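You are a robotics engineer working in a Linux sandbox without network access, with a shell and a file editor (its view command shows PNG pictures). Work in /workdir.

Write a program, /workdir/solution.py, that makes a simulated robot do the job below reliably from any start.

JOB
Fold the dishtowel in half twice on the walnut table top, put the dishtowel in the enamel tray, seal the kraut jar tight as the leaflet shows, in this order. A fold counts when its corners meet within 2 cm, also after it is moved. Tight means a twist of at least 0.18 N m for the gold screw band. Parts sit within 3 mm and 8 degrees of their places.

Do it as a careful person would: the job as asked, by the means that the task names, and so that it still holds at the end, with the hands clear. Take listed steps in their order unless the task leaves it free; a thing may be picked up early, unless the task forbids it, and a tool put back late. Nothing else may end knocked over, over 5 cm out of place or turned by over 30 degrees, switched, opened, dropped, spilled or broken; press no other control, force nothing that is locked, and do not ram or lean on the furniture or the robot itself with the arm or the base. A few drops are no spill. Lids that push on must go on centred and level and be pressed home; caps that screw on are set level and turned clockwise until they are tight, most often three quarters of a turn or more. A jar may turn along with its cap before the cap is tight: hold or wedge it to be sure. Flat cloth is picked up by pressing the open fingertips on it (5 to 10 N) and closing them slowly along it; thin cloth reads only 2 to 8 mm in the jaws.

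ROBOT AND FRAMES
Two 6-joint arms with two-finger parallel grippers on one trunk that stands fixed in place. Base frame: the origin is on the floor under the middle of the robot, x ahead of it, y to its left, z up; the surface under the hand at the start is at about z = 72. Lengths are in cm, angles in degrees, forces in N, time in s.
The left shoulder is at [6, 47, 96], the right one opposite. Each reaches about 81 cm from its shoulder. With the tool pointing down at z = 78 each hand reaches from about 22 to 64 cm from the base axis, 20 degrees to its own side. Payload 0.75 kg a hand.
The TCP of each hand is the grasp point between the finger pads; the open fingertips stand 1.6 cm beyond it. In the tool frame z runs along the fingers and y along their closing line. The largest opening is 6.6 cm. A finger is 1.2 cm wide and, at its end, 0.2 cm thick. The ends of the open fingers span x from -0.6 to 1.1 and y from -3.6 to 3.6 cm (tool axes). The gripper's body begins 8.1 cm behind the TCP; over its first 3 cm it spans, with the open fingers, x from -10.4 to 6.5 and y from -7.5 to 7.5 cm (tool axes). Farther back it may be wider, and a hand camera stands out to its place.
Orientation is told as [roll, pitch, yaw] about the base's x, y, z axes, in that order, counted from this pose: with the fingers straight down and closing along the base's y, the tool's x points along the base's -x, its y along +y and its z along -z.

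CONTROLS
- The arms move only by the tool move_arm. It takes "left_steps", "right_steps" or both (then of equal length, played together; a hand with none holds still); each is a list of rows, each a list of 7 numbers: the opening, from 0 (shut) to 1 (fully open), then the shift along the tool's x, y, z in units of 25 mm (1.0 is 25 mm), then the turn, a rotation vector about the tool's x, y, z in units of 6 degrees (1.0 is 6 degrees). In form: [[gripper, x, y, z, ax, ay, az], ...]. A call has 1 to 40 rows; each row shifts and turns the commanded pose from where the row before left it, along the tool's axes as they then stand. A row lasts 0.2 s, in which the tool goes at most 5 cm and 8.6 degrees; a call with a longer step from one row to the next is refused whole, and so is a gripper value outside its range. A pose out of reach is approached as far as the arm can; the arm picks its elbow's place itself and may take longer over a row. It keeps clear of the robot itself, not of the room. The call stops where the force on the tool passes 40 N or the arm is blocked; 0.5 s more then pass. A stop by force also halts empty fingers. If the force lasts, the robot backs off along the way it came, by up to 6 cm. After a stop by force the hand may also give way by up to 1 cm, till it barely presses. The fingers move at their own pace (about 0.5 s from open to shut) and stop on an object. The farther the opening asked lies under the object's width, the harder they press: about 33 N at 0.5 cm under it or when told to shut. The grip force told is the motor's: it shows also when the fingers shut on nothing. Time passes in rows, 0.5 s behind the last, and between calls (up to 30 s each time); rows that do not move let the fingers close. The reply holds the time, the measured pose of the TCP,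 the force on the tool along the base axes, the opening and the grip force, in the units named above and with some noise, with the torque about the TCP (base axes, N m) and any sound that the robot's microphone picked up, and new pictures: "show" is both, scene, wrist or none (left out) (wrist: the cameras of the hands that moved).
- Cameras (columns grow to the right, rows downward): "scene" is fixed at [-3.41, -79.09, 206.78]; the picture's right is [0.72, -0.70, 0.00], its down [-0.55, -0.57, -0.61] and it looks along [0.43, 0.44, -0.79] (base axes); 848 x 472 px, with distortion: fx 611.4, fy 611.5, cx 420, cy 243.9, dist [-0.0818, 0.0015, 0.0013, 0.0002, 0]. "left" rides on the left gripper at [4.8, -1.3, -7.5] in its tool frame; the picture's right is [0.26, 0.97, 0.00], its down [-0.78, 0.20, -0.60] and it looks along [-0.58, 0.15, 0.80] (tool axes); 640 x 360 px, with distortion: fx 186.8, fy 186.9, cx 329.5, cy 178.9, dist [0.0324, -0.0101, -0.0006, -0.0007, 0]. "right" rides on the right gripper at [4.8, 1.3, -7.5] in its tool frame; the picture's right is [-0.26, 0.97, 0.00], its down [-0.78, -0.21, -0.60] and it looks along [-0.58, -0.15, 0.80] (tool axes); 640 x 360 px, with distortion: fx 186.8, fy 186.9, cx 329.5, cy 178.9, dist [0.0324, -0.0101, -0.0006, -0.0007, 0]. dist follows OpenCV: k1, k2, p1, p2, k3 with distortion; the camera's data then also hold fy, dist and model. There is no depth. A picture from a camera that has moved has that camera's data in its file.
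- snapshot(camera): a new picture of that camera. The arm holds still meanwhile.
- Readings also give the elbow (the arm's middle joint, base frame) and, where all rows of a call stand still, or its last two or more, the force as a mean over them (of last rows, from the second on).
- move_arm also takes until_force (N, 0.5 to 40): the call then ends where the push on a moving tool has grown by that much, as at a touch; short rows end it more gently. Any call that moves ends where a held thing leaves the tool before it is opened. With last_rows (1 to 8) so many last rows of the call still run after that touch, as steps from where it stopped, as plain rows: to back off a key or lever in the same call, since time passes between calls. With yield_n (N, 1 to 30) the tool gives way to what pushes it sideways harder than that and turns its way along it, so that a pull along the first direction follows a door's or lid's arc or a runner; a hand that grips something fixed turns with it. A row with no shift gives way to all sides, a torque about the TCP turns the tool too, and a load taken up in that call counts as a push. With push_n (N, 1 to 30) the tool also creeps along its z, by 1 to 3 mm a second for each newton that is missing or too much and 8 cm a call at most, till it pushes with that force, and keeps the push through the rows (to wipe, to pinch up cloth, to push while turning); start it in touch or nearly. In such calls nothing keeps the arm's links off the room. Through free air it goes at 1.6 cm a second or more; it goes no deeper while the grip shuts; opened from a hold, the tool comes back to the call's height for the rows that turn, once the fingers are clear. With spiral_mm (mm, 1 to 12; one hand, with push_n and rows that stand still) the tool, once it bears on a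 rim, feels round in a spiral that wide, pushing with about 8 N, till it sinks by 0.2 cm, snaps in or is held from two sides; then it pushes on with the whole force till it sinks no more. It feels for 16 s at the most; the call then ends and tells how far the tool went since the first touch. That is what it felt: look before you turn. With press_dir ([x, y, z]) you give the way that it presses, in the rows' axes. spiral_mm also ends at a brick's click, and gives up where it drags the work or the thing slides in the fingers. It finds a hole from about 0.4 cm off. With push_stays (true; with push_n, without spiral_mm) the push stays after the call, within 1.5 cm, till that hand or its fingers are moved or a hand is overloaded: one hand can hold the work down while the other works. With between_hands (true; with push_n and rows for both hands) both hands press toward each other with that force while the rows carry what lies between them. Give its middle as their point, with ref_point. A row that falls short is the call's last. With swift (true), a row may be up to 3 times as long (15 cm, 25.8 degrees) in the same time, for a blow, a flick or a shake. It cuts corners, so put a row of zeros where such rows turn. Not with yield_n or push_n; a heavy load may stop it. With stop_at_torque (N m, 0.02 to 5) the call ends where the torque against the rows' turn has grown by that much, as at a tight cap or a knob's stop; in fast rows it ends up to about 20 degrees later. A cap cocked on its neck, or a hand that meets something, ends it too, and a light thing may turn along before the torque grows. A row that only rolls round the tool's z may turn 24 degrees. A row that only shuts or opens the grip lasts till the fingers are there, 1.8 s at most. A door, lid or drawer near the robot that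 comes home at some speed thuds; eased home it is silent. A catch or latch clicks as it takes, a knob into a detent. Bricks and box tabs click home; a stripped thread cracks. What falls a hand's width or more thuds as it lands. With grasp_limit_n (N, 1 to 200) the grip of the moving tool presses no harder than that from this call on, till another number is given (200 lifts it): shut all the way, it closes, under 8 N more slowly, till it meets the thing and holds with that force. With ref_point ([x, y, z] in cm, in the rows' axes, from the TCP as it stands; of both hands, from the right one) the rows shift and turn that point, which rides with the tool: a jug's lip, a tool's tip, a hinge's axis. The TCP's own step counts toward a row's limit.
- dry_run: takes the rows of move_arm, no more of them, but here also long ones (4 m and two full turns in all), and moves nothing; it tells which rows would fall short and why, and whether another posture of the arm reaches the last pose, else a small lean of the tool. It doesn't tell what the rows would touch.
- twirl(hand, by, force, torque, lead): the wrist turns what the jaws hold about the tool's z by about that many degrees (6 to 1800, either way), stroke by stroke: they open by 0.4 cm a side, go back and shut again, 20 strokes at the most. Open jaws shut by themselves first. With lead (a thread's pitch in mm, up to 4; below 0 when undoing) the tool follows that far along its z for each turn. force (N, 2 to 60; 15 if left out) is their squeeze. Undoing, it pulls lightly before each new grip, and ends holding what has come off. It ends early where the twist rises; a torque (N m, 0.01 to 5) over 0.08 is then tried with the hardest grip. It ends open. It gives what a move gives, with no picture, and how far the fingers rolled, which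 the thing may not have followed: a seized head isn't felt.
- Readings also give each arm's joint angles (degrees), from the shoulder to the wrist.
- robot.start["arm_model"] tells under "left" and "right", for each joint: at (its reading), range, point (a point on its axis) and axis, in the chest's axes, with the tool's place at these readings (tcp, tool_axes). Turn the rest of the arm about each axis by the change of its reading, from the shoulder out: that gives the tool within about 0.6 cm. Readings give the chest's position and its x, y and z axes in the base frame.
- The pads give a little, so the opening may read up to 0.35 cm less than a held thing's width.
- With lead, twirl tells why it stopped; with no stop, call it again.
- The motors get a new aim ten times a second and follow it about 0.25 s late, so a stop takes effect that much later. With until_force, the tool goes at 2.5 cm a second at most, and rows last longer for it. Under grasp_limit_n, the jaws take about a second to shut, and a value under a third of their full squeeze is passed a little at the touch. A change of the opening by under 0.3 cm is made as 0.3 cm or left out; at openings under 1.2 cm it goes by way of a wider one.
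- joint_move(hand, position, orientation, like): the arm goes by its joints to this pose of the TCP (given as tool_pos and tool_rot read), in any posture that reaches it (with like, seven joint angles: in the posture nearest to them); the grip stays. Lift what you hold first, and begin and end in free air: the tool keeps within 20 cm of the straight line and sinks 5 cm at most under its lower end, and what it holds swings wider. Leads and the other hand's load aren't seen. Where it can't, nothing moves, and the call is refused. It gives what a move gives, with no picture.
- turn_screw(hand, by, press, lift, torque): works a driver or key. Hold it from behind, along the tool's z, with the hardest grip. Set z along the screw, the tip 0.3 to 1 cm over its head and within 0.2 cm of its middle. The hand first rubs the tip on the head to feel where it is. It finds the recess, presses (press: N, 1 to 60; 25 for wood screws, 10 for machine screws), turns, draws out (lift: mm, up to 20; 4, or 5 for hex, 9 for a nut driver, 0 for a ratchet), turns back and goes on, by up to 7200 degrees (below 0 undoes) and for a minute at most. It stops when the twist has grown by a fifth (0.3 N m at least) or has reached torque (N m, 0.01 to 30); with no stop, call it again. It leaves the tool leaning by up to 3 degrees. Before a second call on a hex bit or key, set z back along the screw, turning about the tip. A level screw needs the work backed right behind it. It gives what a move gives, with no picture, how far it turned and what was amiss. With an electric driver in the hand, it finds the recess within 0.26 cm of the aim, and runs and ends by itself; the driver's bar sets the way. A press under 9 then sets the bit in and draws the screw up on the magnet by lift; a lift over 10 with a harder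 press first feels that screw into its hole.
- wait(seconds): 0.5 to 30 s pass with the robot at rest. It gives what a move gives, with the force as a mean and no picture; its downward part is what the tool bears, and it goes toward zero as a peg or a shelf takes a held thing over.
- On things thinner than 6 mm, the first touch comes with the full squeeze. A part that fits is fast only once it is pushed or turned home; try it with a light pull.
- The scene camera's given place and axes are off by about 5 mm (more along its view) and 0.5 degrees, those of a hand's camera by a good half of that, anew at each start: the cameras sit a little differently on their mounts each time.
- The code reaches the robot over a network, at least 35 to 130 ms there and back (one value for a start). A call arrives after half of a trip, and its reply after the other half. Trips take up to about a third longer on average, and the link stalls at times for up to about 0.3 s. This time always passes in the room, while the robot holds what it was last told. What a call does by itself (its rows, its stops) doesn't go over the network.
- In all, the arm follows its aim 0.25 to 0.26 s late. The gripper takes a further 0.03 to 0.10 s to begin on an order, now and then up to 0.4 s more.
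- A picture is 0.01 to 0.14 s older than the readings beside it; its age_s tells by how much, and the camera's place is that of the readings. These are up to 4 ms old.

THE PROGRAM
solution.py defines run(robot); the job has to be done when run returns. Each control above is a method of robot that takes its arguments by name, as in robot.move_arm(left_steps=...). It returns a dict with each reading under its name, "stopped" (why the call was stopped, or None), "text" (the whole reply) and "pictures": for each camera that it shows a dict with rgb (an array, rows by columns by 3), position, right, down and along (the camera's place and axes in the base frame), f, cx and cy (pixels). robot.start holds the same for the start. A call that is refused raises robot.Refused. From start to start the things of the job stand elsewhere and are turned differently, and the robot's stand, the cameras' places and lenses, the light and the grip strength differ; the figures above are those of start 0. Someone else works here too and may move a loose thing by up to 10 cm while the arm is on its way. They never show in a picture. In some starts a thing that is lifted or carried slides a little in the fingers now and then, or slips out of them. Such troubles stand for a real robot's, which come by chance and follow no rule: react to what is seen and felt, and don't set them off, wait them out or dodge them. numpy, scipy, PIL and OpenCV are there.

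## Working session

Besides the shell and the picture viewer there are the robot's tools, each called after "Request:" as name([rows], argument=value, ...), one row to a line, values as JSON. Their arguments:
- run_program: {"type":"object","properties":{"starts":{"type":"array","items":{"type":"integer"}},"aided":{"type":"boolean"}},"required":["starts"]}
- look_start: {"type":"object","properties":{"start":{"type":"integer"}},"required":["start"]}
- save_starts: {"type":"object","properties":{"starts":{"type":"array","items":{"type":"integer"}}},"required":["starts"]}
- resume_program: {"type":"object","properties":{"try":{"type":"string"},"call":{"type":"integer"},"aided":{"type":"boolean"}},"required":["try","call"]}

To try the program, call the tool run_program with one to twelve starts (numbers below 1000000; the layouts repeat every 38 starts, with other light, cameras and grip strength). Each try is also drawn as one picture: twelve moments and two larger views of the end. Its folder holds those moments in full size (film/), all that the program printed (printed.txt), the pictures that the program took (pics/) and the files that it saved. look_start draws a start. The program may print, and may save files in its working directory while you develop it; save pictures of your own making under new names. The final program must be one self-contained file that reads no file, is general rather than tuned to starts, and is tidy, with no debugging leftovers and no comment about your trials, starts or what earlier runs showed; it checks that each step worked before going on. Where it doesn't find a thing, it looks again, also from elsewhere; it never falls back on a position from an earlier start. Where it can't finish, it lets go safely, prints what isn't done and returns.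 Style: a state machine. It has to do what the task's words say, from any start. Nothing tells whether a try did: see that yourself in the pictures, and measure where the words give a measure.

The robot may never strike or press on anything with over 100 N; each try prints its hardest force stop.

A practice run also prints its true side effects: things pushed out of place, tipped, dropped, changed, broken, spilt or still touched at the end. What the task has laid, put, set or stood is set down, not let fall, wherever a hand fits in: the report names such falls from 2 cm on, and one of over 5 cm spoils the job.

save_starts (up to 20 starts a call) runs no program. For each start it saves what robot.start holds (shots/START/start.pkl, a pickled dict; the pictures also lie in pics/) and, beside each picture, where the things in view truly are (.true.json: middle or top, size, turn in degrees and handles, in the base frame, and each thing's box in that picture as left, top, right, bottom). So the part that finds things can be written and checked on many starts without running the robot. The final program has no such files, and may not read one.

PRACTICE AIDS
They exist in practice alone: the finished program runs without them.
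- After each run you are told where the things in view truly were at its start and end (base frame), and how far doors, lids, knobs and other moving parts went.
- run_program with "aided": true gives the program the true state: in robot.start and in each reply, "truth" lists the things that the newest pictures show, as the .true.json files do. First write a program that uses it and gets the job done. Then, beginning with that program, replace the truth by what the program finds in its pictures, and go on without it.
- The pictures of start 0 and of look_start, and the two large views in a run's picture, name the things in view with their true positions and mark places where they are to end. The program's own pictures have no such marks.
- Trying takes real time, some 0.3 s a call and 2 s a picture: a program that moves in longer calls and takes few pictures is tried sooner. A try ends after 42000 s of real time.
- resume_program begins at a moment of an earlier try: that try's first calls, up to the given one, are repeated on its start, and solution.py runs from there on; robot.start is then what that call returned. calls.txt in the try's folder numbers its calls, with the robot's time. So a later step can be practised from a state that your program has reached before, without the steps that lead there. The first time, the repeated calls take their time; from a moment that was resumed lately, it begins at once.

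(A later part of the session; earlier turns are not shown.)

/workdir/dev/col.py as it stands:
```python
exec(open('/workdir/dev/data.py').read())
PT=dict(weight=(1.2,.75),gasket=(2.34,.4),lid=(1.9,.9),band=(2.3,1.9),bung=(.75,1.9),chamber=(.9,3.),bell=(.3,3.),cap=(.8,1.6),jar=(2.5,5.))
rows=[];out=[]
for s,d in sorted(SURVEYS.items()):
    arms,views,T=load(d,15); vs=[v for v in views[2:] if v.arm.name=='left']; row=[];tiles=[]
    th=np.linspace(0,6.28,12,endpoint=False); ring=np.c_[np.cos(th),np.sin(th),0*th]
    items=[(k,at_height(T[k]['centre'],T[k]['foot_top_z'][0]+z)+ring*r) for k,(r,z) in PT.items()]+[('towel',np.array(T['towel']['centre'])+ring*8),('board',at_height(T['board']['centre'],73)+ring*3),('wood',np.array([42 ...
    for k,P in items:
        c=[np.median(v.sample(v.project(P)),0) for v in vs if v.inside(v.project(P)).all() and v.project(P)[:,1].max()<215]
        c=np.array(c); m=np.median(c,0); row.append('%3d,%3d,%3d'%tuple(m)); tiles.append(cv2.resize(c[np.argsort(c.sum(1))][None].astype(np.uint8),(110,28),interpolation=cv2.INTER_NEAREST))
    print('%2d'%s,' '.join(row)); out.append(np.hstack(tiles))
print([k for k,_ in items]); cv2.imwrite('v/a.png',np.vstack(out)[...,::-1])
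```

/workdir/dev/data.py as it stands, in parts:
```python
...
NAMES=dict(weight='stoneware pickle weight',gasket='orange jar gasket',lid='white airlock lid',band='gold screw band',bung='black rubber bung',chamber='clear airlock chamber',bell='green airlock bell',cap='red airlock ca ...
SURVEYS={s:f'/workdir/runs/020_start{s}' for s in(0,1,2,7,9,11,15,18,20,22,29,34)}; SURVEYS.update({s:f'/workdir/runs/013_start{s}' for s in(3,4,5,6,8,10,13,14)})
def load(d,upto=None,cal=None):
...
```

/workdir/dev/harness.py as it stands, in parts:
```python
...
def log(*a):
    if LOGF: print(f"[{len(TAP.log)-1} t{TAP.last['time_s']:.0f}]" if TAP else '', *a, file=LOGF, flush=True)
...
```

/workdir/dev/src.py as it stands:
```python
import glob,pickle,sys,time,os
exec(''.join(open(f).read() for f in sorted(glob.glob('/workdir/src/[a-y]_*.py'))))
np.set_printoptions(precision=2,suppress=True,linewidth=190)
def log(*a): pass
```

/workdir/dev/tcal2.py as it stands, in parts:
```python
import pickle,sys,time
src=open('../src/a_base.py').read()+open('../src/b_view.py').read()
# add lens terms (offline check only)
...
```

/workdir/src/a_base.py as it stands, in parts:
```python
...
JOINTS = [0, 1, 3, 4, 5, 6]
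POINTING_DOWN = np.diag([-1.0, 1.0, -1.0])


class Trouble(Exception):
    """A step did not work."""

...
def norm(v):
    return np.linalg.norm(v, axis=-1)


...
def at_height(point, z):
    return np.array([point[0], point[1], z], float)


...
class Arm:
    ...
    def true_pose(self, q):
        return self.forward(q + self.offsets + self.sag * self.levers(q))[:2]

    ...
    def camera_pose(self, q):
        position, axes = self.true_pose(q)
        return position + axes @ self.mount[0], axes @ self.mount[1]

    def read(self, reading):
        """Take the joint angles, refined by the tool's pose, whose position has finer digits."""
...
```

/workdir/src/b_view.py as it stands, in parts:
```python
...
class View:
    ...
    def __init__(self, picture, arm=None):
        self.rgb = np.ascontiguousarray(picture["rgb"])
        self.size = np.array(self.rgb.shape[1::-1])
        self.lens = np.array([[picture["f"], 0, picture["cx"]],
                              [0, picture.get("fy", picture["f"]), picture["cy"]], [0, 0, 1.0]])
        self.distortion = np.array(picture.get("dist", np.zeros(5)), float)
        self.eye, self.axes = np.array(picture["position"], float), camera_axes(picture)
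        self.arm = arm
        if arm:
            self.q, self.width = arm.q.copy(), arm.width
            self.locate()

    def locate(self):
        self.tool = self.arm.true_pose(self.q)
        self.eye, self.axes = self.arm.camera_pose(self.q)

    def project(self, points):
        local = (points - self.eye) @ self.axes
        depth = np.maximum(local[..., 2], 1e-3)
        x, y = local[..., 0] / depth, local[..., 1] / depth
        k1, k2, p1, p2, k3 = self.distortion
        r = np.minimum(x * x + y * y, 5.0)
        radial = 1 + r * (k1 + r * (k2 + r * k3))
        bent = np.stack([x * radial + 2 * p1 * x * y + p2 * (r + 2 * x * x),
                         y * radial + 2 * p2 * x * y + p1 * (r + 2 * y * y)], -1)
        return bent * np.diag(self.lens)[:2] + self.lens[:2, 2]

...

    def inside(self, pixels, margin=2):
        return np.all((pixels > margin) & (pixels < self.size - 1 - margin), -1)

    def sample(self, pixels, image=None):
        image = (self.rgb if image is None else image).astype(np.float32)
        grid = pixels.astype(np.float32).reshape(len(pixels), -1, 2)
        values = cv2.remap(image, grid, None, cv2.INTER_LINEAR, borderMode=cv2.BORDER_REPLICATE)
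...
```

View /workdir/v/a.png

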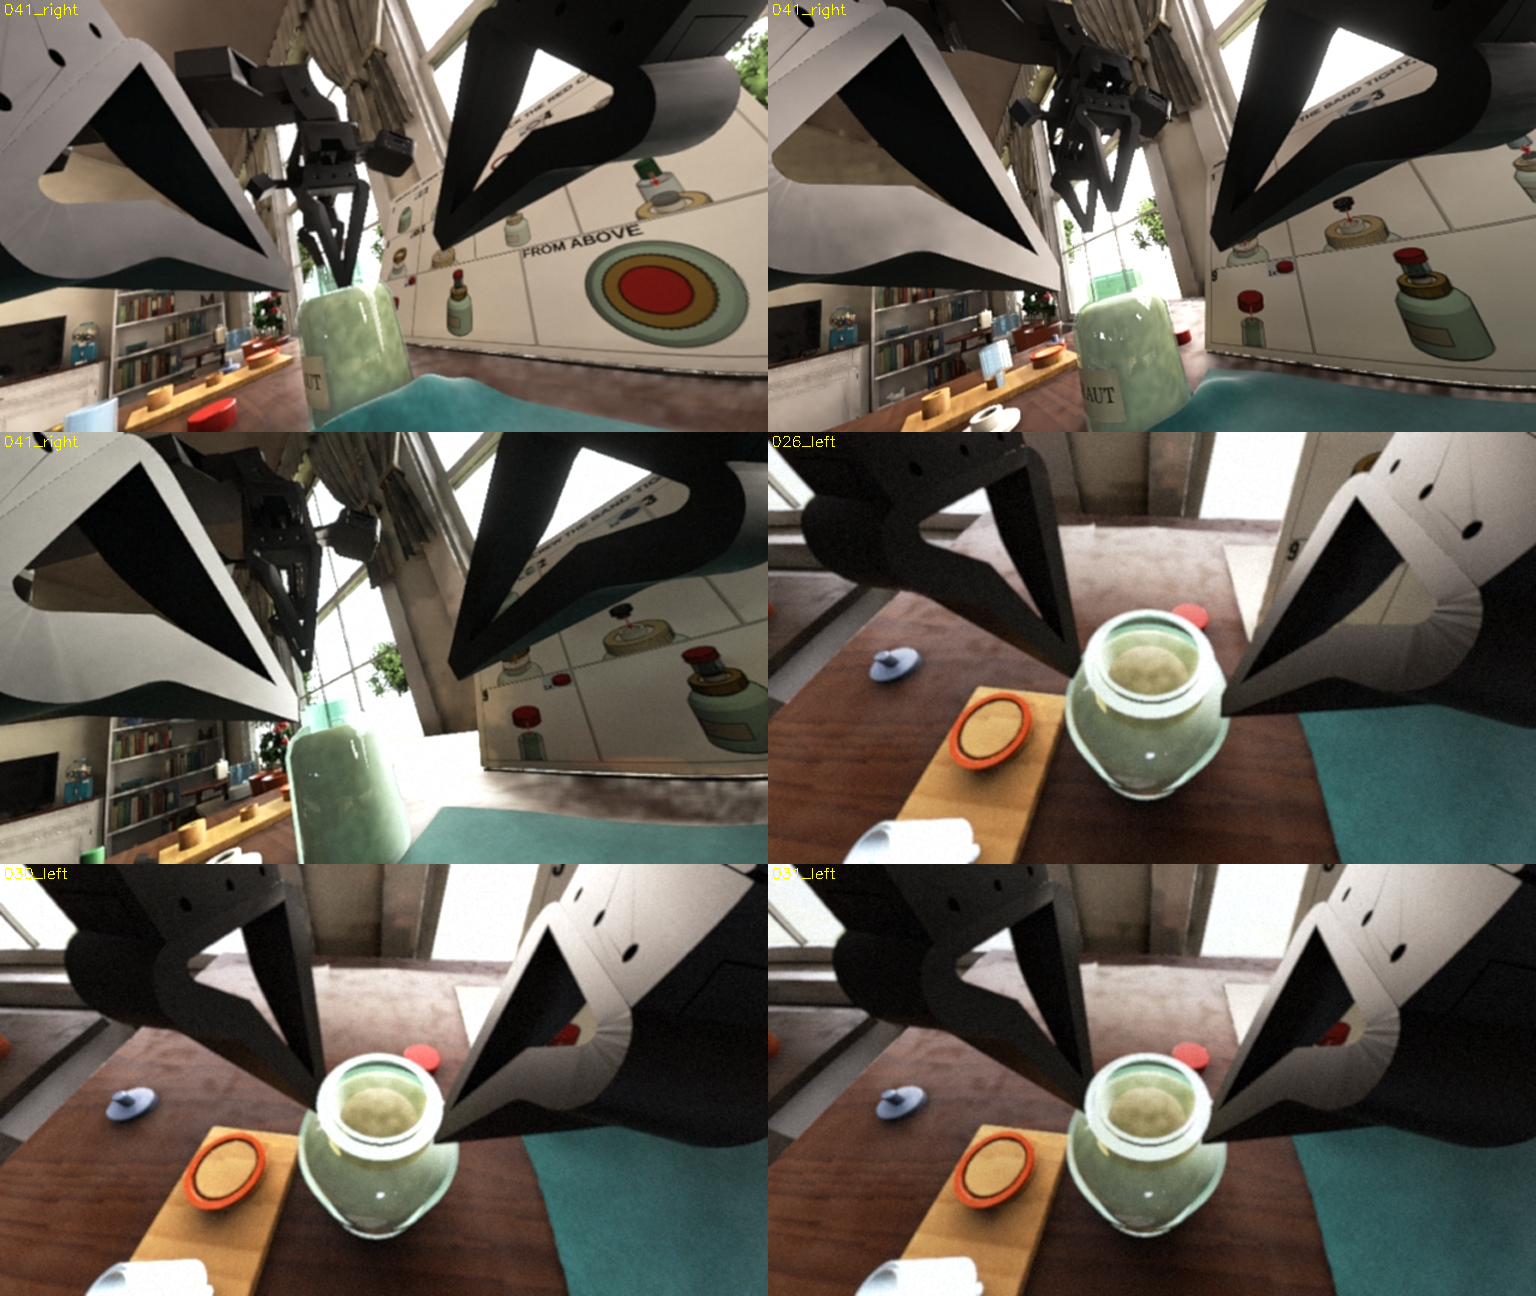

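```bash
cd /workdir && cat > dev/fing.py <<'E'
exec(open('/workdir/dev/data.py').read())
arms,views,T=load('runs/019_start4')
print([(v.arm.name[0],v.width) for v in views])
H=np.array([[x,y,z] for z,xs,ys in[(1.6,(-.6,.6),(0,.25)),(-2.,(-1.2,1.2),(0,1.7)),(-8.,(-2.2,2.2),(0,4.3))] for x in xs for y in ys])
out=[]
L=[v for v in views if v.arm.name=='left'];R=[v for v in views if v.arm.name=='right']
for v in [L[-1],min(L,key=lambda v:v.width),min(L,key=lambda v:abs(v.width-5)),R[-1]]:
    im=(255*(v.rgb/255)**.6).astype(np.uint8)
    for s in(1,-1):
        P=(H+[0,v.width/2,0])*[1,s,1]; W=P@v.tool[1].T+v.tool[0]
        for i in range(8):
            seg=np.linspace(W[i],W[i+4],20); seg=seg[(seg-v.eye)@v.axes[:,2]>.8]
            if len(seg): cv2.polylines(im,[v.project(seg).astype(np.int32)],False,[(255,0,0),(0,255,0),(0,128,255),(255,255,0)][i%4],1)
    out.append(cv2.resize(im[::-1,::-1,::-1],None,fx=1.2,fy=1.2))
cv2.imwrite('v/a.png',np.vstack([np.hstack(out[:2]),np.hstack(out[2:])]))
E
python dev/fing.py
```

```text
[('l', 6.59), ('r', 6.59), ('l', 0.23), ('r', 0.21), ('l', 6.55), ('r', 6.59), ('l', 6.55), ('r', 6.31), ('l', 0.29), ('r', 1.03), ('l', 5.47), ('r', 5.53), ('l', 5.47), ('r', 5.53), ('l', 0.68), ('r', 0.34), ('l', 0.29), ('r', 0.3), ('l', 6.57), ('r', 6.59), ('l', 6.57), ('r', 6.59)]
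```

View /workdir/v/a.png

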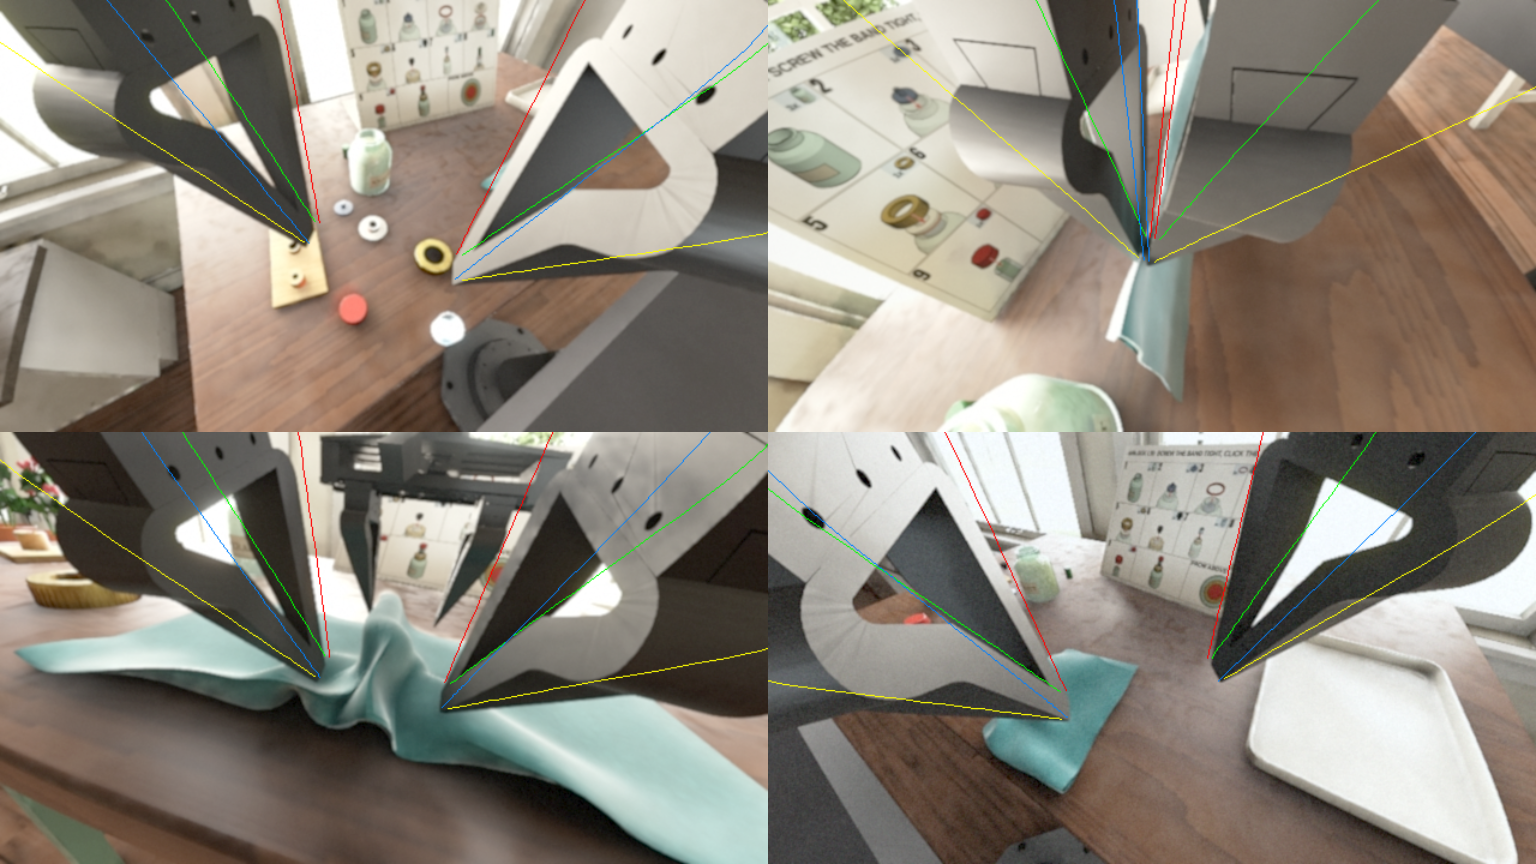

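```bash
cd /workdir && python - <<'E'
import re
s=open('src/a_base.py').read()
s=s.replace('''POINTING_DOWN = np.diag([-1.0, 1.0, -1.0])
''','''POINTING_DOWN = np.diag([-1.0, 1.0, -1.0])
FINGER_SECTIONS = np.array([        # corners of a finger's cross sections, from its inner face
    [[-half, 0, z], [half, 0, z], [half, thick, z], [-half, thick, z]]
    for z, half, thick in ((1.6, 0.62, 0.25), (0, 0.9, 0.8), (-3.2, 1.5, 2.3), (-4.3, 2.1, 3.9), (-8, 2.3, 4.3))])
''')
open('src/a_base.py','w').write(s)
s=open('src/b_view.py').read()
s=s.replace('''        self.arm = arm
        if arm:
            self.q, self.width = arm.q.copy(), arm.width
            self.locate()

    def locate(self):
        self.tool = self.arm.true_pose(self.q)
        self.eye, self.axes = self.arm.camera_pose(self.q)
''','''        self.arm = arm
        self.open = np.ones(self.rgb.shape[:2], np.uint8)       # where no finger is in the way
        if arm:
            self.q, self.width = arm.q.copy(), arm.width
            self.locate()

    def locate(self):
        self.tool = self.arm.true_pose(self.q)
        self.eye, self.axes = self.arm.camera_pose(self.q)
        self.open[:] = 1
        for side in (1, -1):
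            corners = (FINGER_SECTIONS + Y * self.width / 2) * [1, side, 1] @ self.tool[1].T + self.tool[0]
            for piece in zip(corners, corners[1:]):
                outline = np.clip(self.project(np.vstack(piece)), -3000, 3000).astype(np.int32)
                cv2.fillConvexPoly(self.open, cv2.convexHull(outline), 0)
        self.open = cv2.erode(self.open, np.ones((5, 5), np.uint8))
''')
s=s.replace('''    def inside(self, pixels, margin=2):
        return np.all((pixels > margin) & (pixels < self.size - 1 - margin), -1)

    def sample(self, pixels, image=None):
        image = (self.rgb if image is None else image).astype(np.float32)
''','''    def shows(self, pixels, margin=2):
        column, row = np.moveaxis(np.clip(pixels, 0, self.size - 1).astype(int), -1, 0)
        return np.all((pixels > margin) & (pixels < self.size - 1 - margin), -1) & (self.open[row, column] > 0)

    def sample(self, pixels, image=None):
        image = np.asarray(self.rgb if image is None else image, np.float32)
''')
s=s.replace('''        depth = np.maximum(local[..., 2], 1e-3)
        x, y = local[..., 0] / depth, local[..., 1] / depth
        k1, k2, p1, p2, k3 = self.distortion
        r = np.minimum(x * x + y * y, 5.0)''','''        depth = np.maximum(local[..., 2], 1e-3)
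        x, y = local[..., 0] / depth, local[..., 1] / depth
        k1, k2, p1, p2, k3 = self.distortion
        r = np.minimum(x * x + y * y, 4.5)''')
open('src/b_view.py','w').write(s)
s=open('dev/col.py').read()
s=s.replace("v.inside(v.project(P)).all() and v.project(P)[:,1].max()<215]","v.shows(v.project(P)).all()] or [np.zeros(3)]")
open('dev/col.py','w').write(s)
E
python dev/col.py
```

```text
 0 188,201,222 215,170,146 238,239,239 251,242,194  48, 46, 46 209,227,244 113,173,133 229, 88, 84 123,135,111  90,132,140 231,205,161 108, 80, 70
 1 145,169,198 210,176,150 252,254,253 179,155, 73 113,101, 95 220,242,247 143,203,158 228, 77, 68 102,117, 94   0,  0,  0 238,232,210 117, 84, 70
 2 169,184,211 225,185,158 253,253,253 251,246,187  56, 53, 52 109,132,154 121,202,137 254, 81, 68 116,124, 97   0,  0,  0 244,224,194 158,128,114
 3   0,  0,  0   0,  0,  0   0,  0,  0   0,  0,  0   0,  0,  0   0,  0,  0   0,  0,  0   0,  0,  0   0,  0,  0   0,  0,  0   0,  0,  0   0,  0,  0
 4   0,  0,  0   0,  0,  0   0,  0,  0   0,  0,  0   0,  0,  0   0,  0,  0   0,  0,  0   0,  0,  0   0,  0,  0   0,  0,  0   0,  0,  0   0,  0,  0
 5   0,  0,  0   0,  0,  0   0,  0,  0   0,  0,  0   0,  0,  0   0,  0,  0   0,  0,  0   0,  0,  0   0,  0,  0   0,  0,  0   0,  0,  0   0,  0,  0
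 6 145,162,177 182,138,106 226,223,216 208,186,101  57, 54, 51 207,225,232 164,194,162 229,169,161 106,113, 84   0,  0,  0 219,194,155 126, 93, 76
 7 198,201,199 183,113, 77 181,178,162 116, 84, 30  90, 78, 66 168,186,190  71,145, 75 210,165,147  96,107, 75   0,  0,  0 191,164,106 133,103, 86
 8 119,139,170 188,121, 82 225,228,222 127,103, 47  56, 56, 55 163,209,232  97,174,118 234, 70, 58 106,110, 86   0,  0,  0 222,194,146 131, 99, 83
 9 207,201,207 211,128, 97 246,235,227 225,199,116  43, 39, 36 172,194,206 111,182,113 234,114,106 125,134, 99   0,  0,  0 236,193,138 142,104, 88
10 205,207,219 237,159,115 254,254,253 165,120, 50  89, 79, 73 193,210,223 220,245,215 254, 80, 65 176,181,144   0,  0,  0 242,205,158 144, 94, 76
11 160,172,192 230,189,149 252,243,228 203,167, 83  21, 18, 15 196,210,214 166,188,142 222, 74, 62 170,170,131 114,152,141 244,209,156 131, 84, 60
13 254,254,254 254,253,234 254,255,254 245,186, 84  37, 37, 34 240,254,254 150,254,157 254,161,143 196,209,160 146,209,201 254,254,254 249,183,155
14   0,  0,  0   0,  0,  0   0,  0,  0   0,  0,  0   0,  0,  0   0,  0,  0   0,  0,  0   0,  0,  0   0,  0,  0   0,  0,  0   0,  0,  0   0,  0,  0
15 138,148,162 208,191,180 228,231,229 130,104, 55  60, 51, 48 232,244,251  94,170,115 236,118,113  88,106, 87   0,  0,  0 235,223,198 120,100, 89
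18 181,187,200 177,101, 70 202,196,185 229,213,113  29, 26, 25 157,183,196  83,156, 93 229,176,165  94,100, 76  50, 99,100 178,156,111 125, 97, 88
20 123,111,126 217,181,178 183,174,173 114, 84, 71 204,188,192 194,185,177 157,130,127 245, 91, 85 111,123,102   0,  0,  0 208,170,130 138,102, 92
22  88, 99,115 224,211,191 194,190,179 149,137, 75  17, 21, 19 134,164,184  84, 62, 38 202,141,145  88, 91, 68   0,  0,  0 219,197,160 121, 93, 78
29 125,107, 99 188,110, 74 188,154,136  77, 41, 23  25, 25, 23 225,224,223 197,158,147 248,130,122 101, 98, 73  57, 95, 91 233,161, 89 139, 98, 85
34 184,199,224 246,189,146 254,254,251 245,213,105  33, 30, 25 188,209,166 125,225,132 254,254,245 113,120, 90   0,  0,  0 254,232,177 153,108, 89
['weight', 'gasket', 'lid', 'band', 'bung', 'chamber', 'bell', 'cap', 'jar', 'towel', 'board', 'wood']
```

View /workdir/v/a.png

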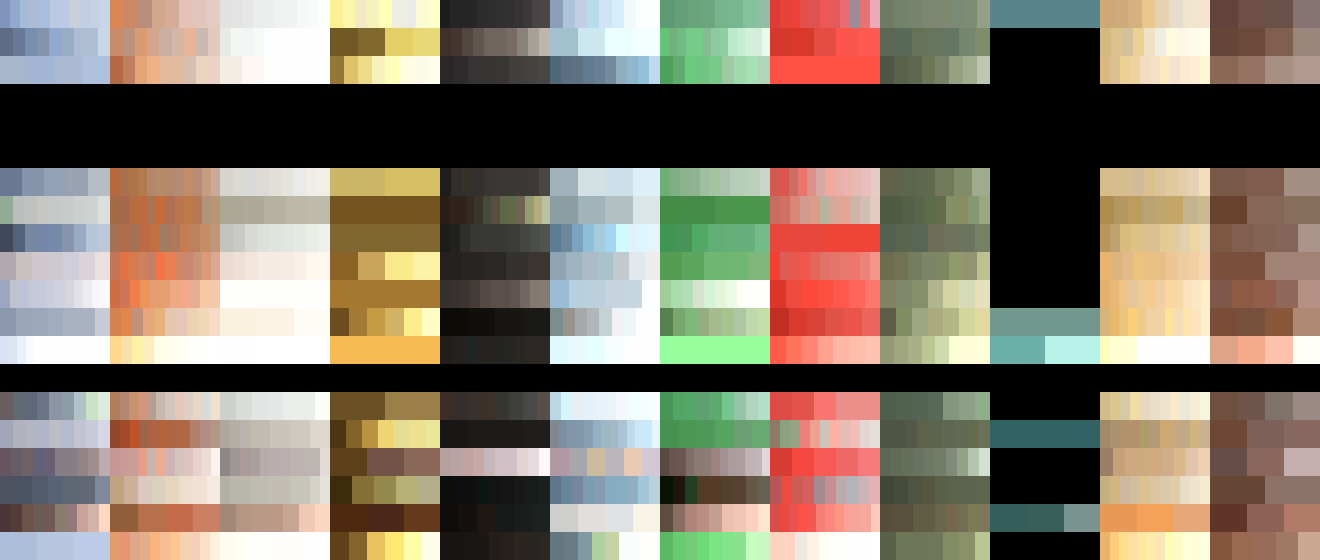

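```bash
cd /workdir && sed -i "s#SURVEYS.update({s:f'/workdir/runs/013_start{s}' for s in(3,4,5,6,8,10,13,14)})#SURVEYS.update({s:f'/workdir/runs/013_start{s}' for s in(6,8,10,13)}); SURVEYS.update({s:f'/workdir/runs/009_start{s}' for s in(3,4,5,14)})#" dev/data.py && for s in 20 22 29 0 15; do grep -h calibrated runs/020_start$s/log.txt | cut -c1-330; done; cat > dev/ovl.py <<'E'
exec(open('/workdir/dev/data.py').read())
out=[]
for s,ks in [(20,(4,8)),(22,(4,10)),(29,(4,8)),(13,(4,10))]:
    arms,views,T=load(SURVEYS[s],15); vs=[v for v in views[2:] if v.arm.name=='left']; row=[]
    for k in ks:
        v=vs[k]; im=v.rgb.copy()
        for n in list(NAMES)[:9]:
            p=v.project(at_height(T[n]['centre'],T[n]['foot_top_z'][1])); cv2.drawMarker(im,tuple(int(round(x)) for x in np.clip(p,-99,999)),(255,0,255),cv2.MARKER_CROSS,5)
        row.append(cv2.resize(im[::-1,::-1,::-1][60:],None,fx=1.15,fy=1.15))
    out.append(np.hstack(row))
cv2.imwrite('v/a.png',np.vstack(out))
E
python dev/ovl.py
```

```text
[14 t32] calibrated 4187 0.6880821590637688 163.5978434085846 [-0.66 -0.28  0.51 -1.15  2.8   0.03  0.13  0.17 -0.18 -0.23 -0.19 -0.02] [ 1.75 -0.39  0.4  -1.82 -2.41 -0.55 -0.14 -0.02 -0.05  0.07  0.01 -0.01] [0.1  0.12 0.11 0.02 0.07 0.35 0.04 0.06 0.06 0.05 0.06 0.35]
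[14 t31] calibrated 4120 0.6191747572815534 164.5910096168518 [ 1.26 -0.33  0.36 -1.85 -3.45  2.28  0.09 -0.2  -0.09 -0.11  0.14 -0.03] [-0.8  -0.19  0.16  0.66  0.07 -3.37 -0.33 -0.21  0.12  0.    0.07 -0.06] [0.08 0.14 0.13 0.02 0.07 0.35 0.05 0.05 0.07 0.05 0.07 0.35]
[14 t32] calibrated 3867 0.6627876907163176 164.47656226158142 [-0.65 -0.43  0.4   3.87 -3.76  2.54 -0.27  0.38  0.36 -0.11 -0.18 -0.08] [-0.96 -0.33  0.17  0.67 -0.03  1.48 -0.31  0.35  0.11  0.12 -0.31 -0.01] [0.08 0.13 0.13 0.02 0.07 0.35 0.04 0.06 0.07 0.05 0.06 0.35]
[14 t30] calibrated 4438 0.6250563316809373 168.18280029296875 [-2.57 -0.49  0.06  6.65  0.71 -0.18 -0.37  0.24  0.28  0.12 -0.05 -0.01] [ 0.23 -0.35  0.23  0.16 -0.94 -2.57 -0.17  0.33 -0.    0.03 -0.14 -0.08] [0.08 0.12 0.13 0.02 0.07 0.35 0.04 0.05 0.06 0.05 0.07 0.35]
[14 t30] calibrated 4144 0.6443050193050193 161.31658458709717 [ 1.7   0.14 -0.03 -6.58 -0.59  0.76 -0.08  0.08  0.23 -0.21 -0.12 -0.02] [-0.69 -0.05 -0.04  3.52 -1.67  1.8   0.06  0.07 -0.32  0.09  0.26  0.03] [0.07 0.13 0.13 0.02 0.06 0.35 0.05 0.06 0.07 0.05 0.07 0.35]
```

View /workdir/v/a.png

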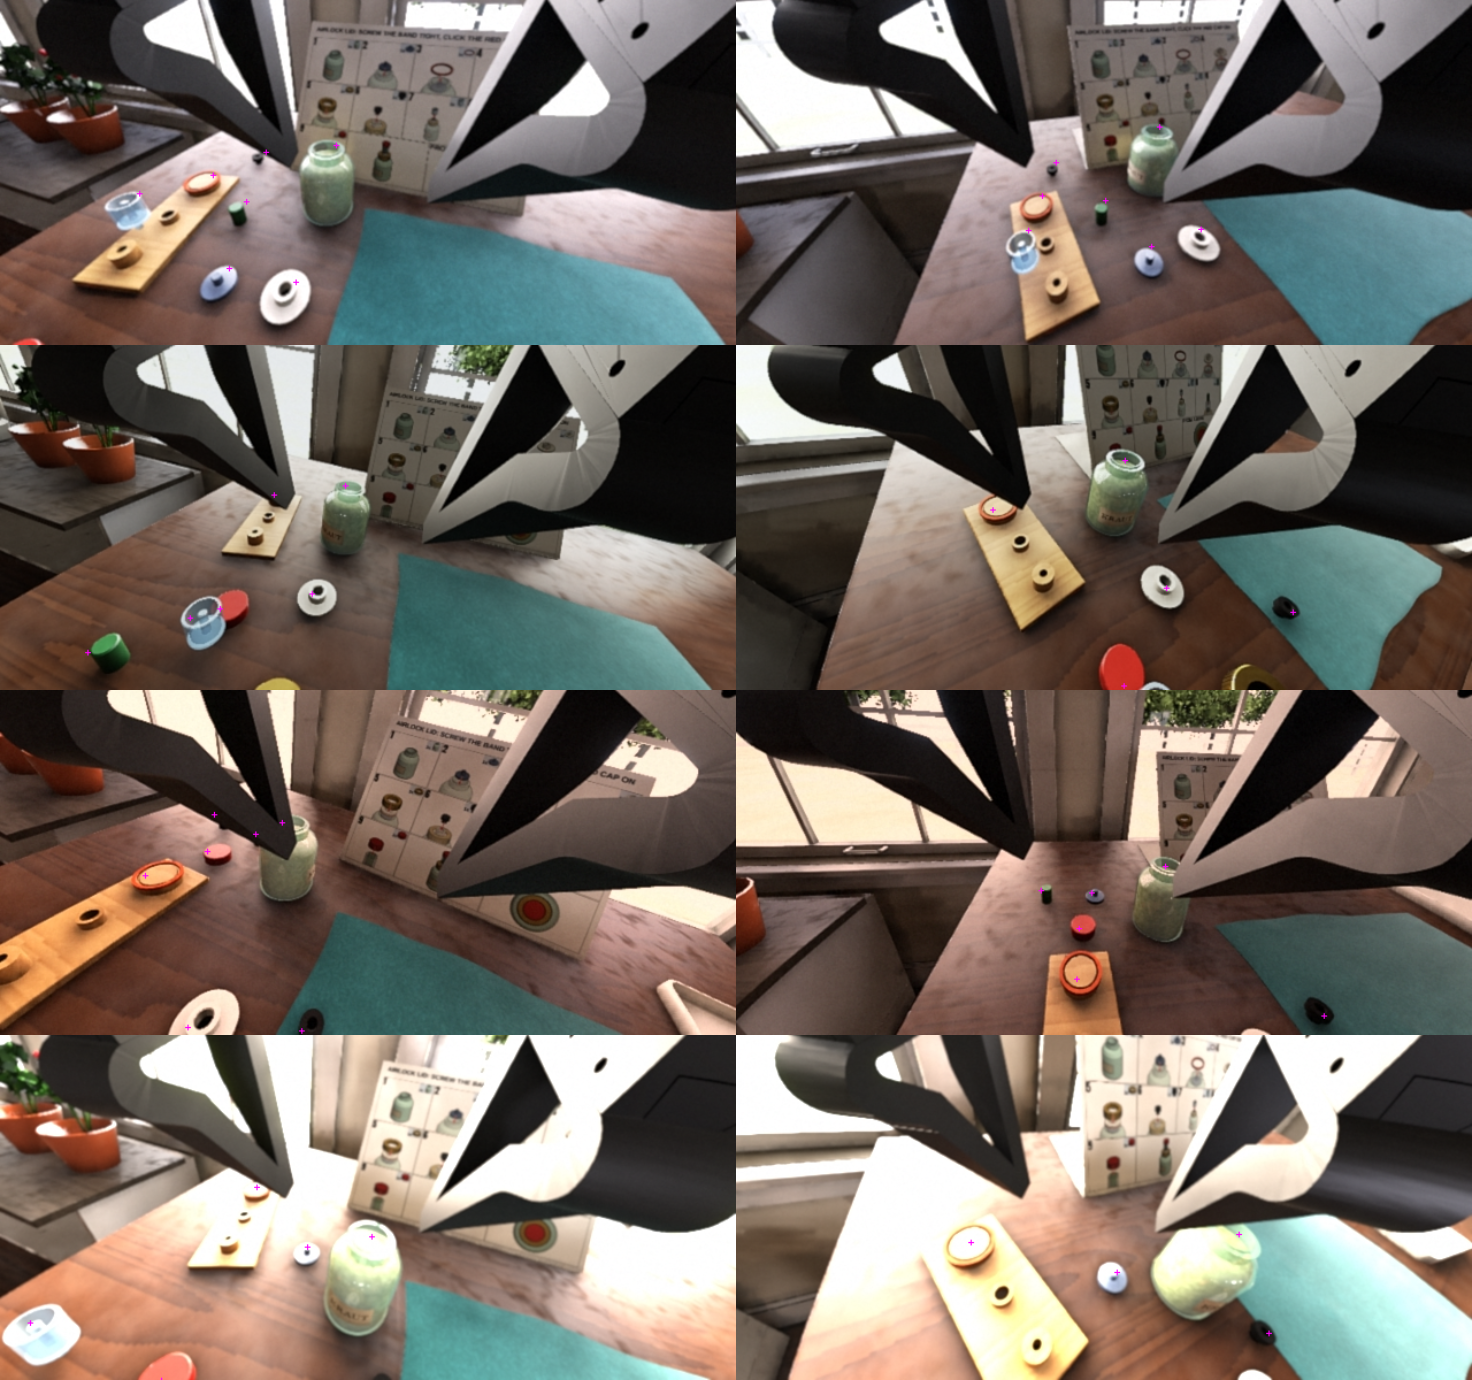

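```bash
cd /workdir && cat > dev/ortho.py <<'E'
exec(open('/workdir/dev/data.py').read())
def ortho(vs,z,x0=15,x1=85,y0=-5,y1=70,r=.25):
    G=np.stack(np.meshgrid(np.arange(x1,x0,-r),np.arange(y1,y0,-r),[z],indexing='ij'),-1)[:,:,0]
    C=[];W=[]
    for v in vs:
        p=v.project(G); d=G-v.eye; C.append(v.sample(p)); W.append(v.shows(p)*(np.maximum(-d[...,2],0)/norm(d))**3/norm(d))
    C=np.array(C);W=np.array(W)
    o=np.argsort(C,0); Ws=np.take_along_axis(np.repeat(W[...,None],3,-1),o,0).cumsum(0); k=(Ws<Ws[-1]*.5).sum(0)
    return np.take_along_axis(np.take_along_axis(C,o,0),k[None],0)[0]*(Ws[-1]>0),G
out=[]
for s,d in sorted(SURVEYS.items()):
    arms,views,T=load(d,15); t=time.time(); im,G=ortho([v for v in views[2:] if v.arm.name=='left'],73.); im=im.astype(np.uint8).copy()
    for n in list(NAMES)[:9]:
        if n in T: c=T[n]['centre']; cv2.circle(im,(int(round((70-c[1])*4)),int(round((85-c[0])*4))),1,(255,0,255),-1)
    cv2.putText(im,str(s),(3,14),0,.5,(0,255,255),1); out.append(im[...,::-1])
print(time.time()-t)
cv2.imwrite('v/a.png',np.vstack([np.hstack(out[i:i+5]) for i in range(0,20,5)]))
E
python dev/ortho.py
```

```text
0.25935983657836914
```

View /workdir/v/a.png

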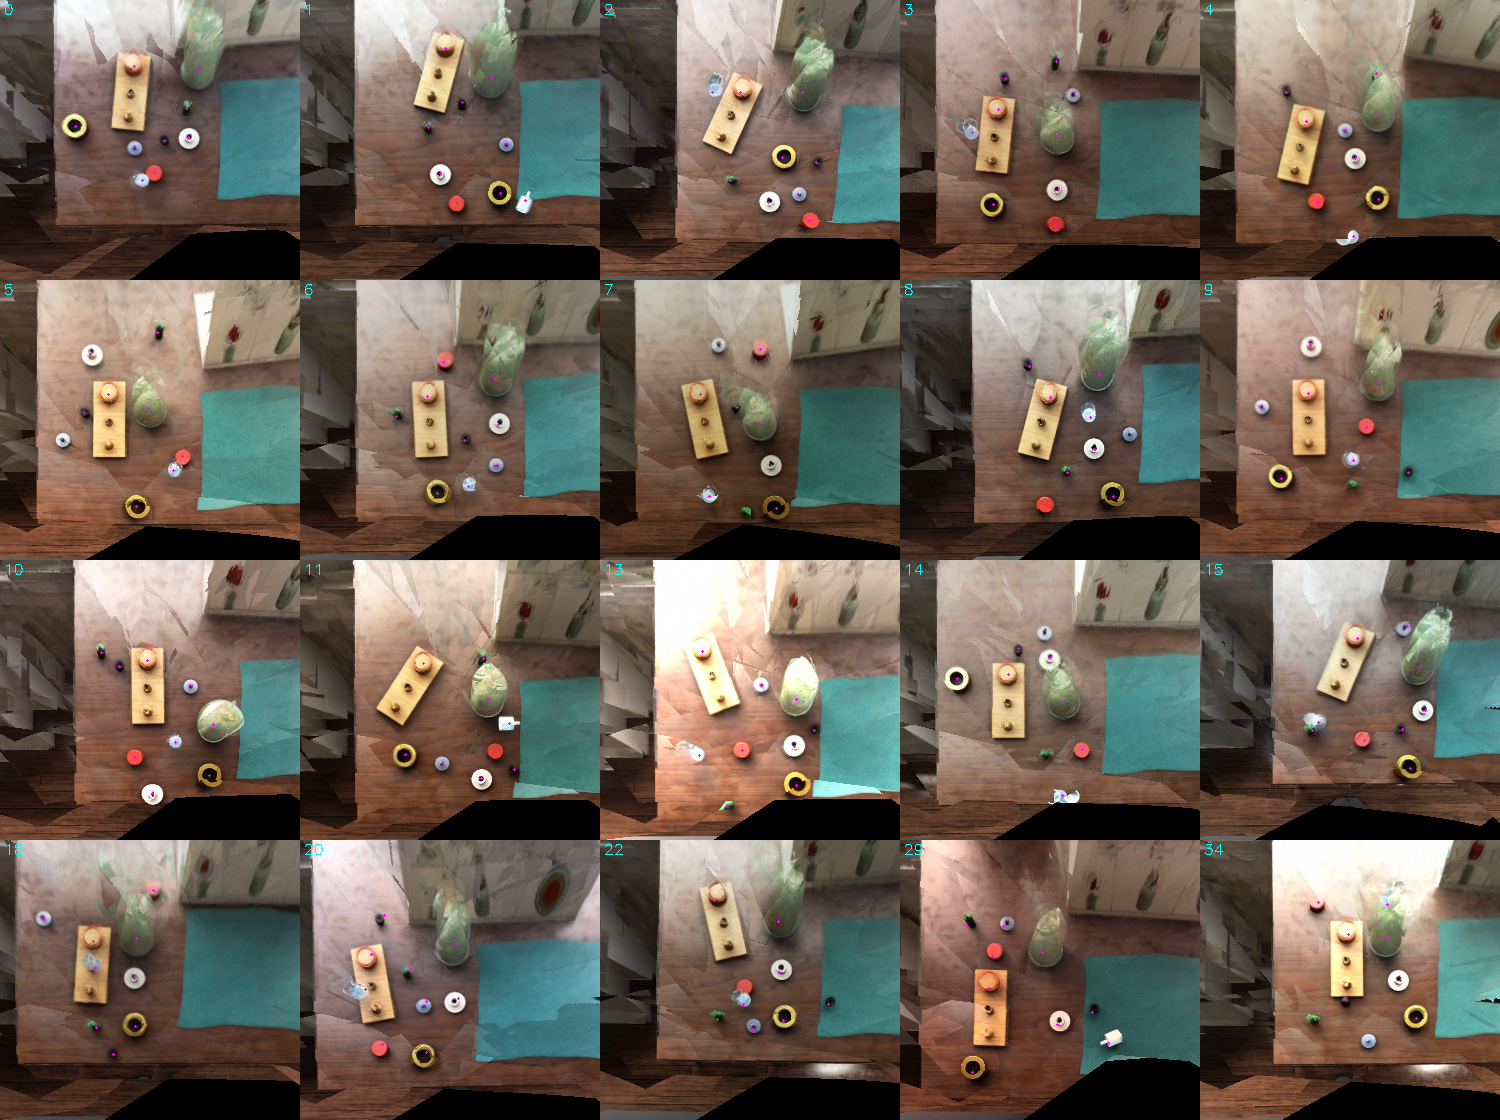

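```bash
cd /workdir && cat > dev/ortho2.py <<'E'
exec(open('/workdir/dev/ortho.py').read().split('out=[]')[0])
out=[]
for s in (20,22,29):
    arms,views,T=load(SURVEYS[s],15); row=[]
    print(s,pickle.load(open(SURVEYS[s]+'/log.pkl','rb'))[0][2]['chest position'],[a.shoulder for a in arms])
    for n in('left','right'):
        im,G=ortho([v for v in views[2:] if v.arm.name==n],72.2,20,80,-50,45,.125); im=im.astype(np.uint8).copy()
        for c in T['towel']['own_corners']: cv2.drawMarker(im,(int(round((45-c[1])*8)),int(round((80-c[0])*8))),(255,0,255),0,9)
        row.append(im[...,::-1])
    out.append(np.hstack(row))
cv2.imwrite('v/a.png',np.vstack(out))
E
python dev/ortho2.py
```

```text
20 [0.01, 0.02, 95.99] [array([ 6., 47., 96.]), array([  6., -47.,  96.])]
22 [0.01, -0.02, 96.0] [array([ 6., 47., 96.]), array([  6., -47.,  96.])]
29 [0.02, 0.0, 95.99] [array([ 6., 47., 96.]), array([  6., -47.,  96.])]
```

View /workdir/v/a.png

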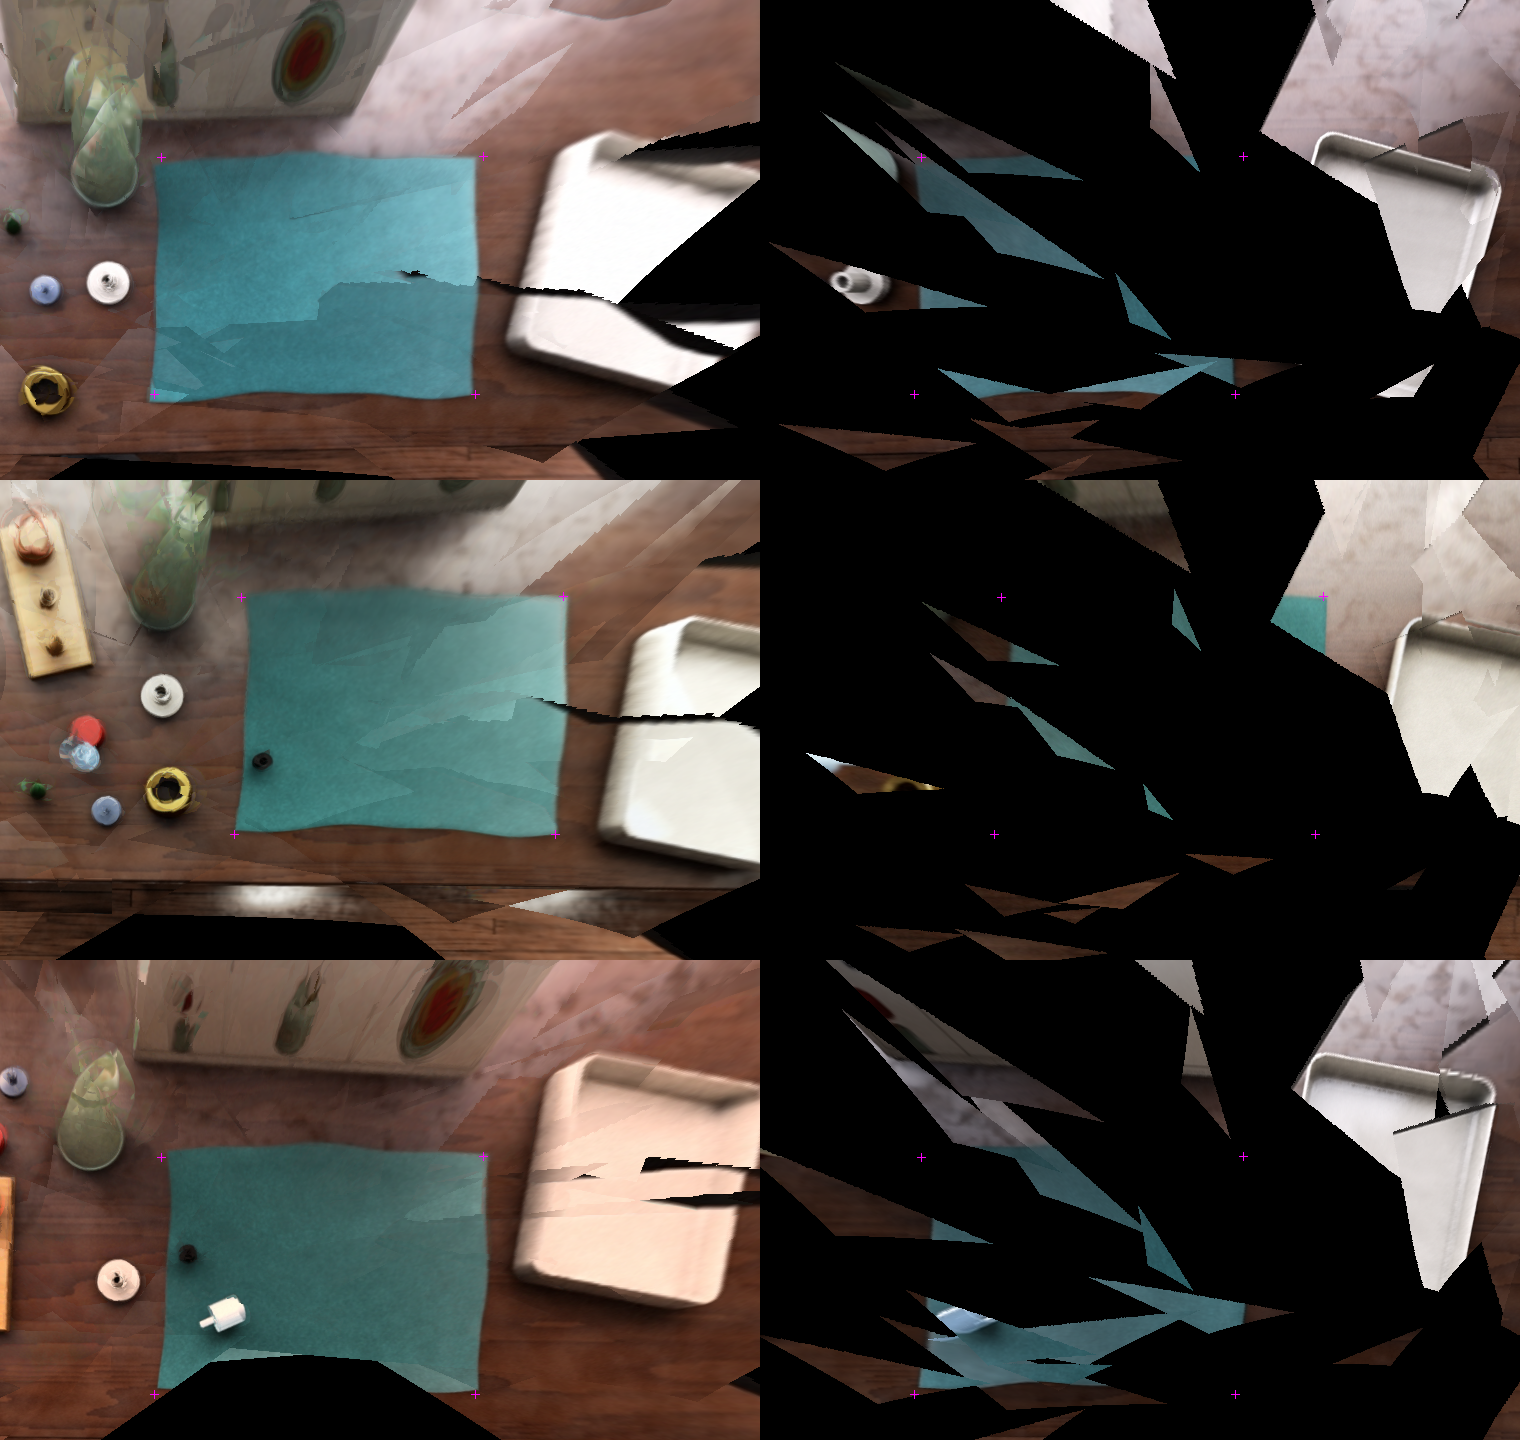

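```bash
cd /workdir && cat > dev/t.py <<'E'
exec(open('/workdir/dev/data.py').read())
arms,views,T=load(SURVEYS[22],15)
vs=[views[k] for k in(2,3,9,11)]
out=[np.hstack([v.rgb,(v.rgb*.5+v.open[...,None]*100).astype(np.uint8)])[::-1,::-1,::-1] for v in vs]
print([v.width for v in vs],[v.open.mean().round(2) for v in views])
cv2.imwrite('v/a.png',cv2.resize(np.vstack(out),None,fx=.6,fy=.6))
E
python dev/t.py
```

```text
[6.6, 6.6, 6.6, 6.6] [np.float64(0.62), np.float64(0.21), np.float64(0.62), np.float64(0.21), np.float64(0.62), np.float64(0.21), np.float64(0.62), np.float64(0.21), np.float64(0.62), np.float64(0.21), np.float64(0.62), np.float64(0.21), np.float64(0.62), np.float64(0.21), np.float64(0.62), np.float64(0.21), np.float64(0.62), np.float64(0.21), np.float64(0.62), np.float64(0.21), np.float64(0.62), np.float64(0.21), np.float64(0.62), np.float64(0.21), np.float64(0.62), np.float64(0.21), np.float64(0.62), np.float64(0.21), np.float64(0.62), np.float64(0.21)]
```

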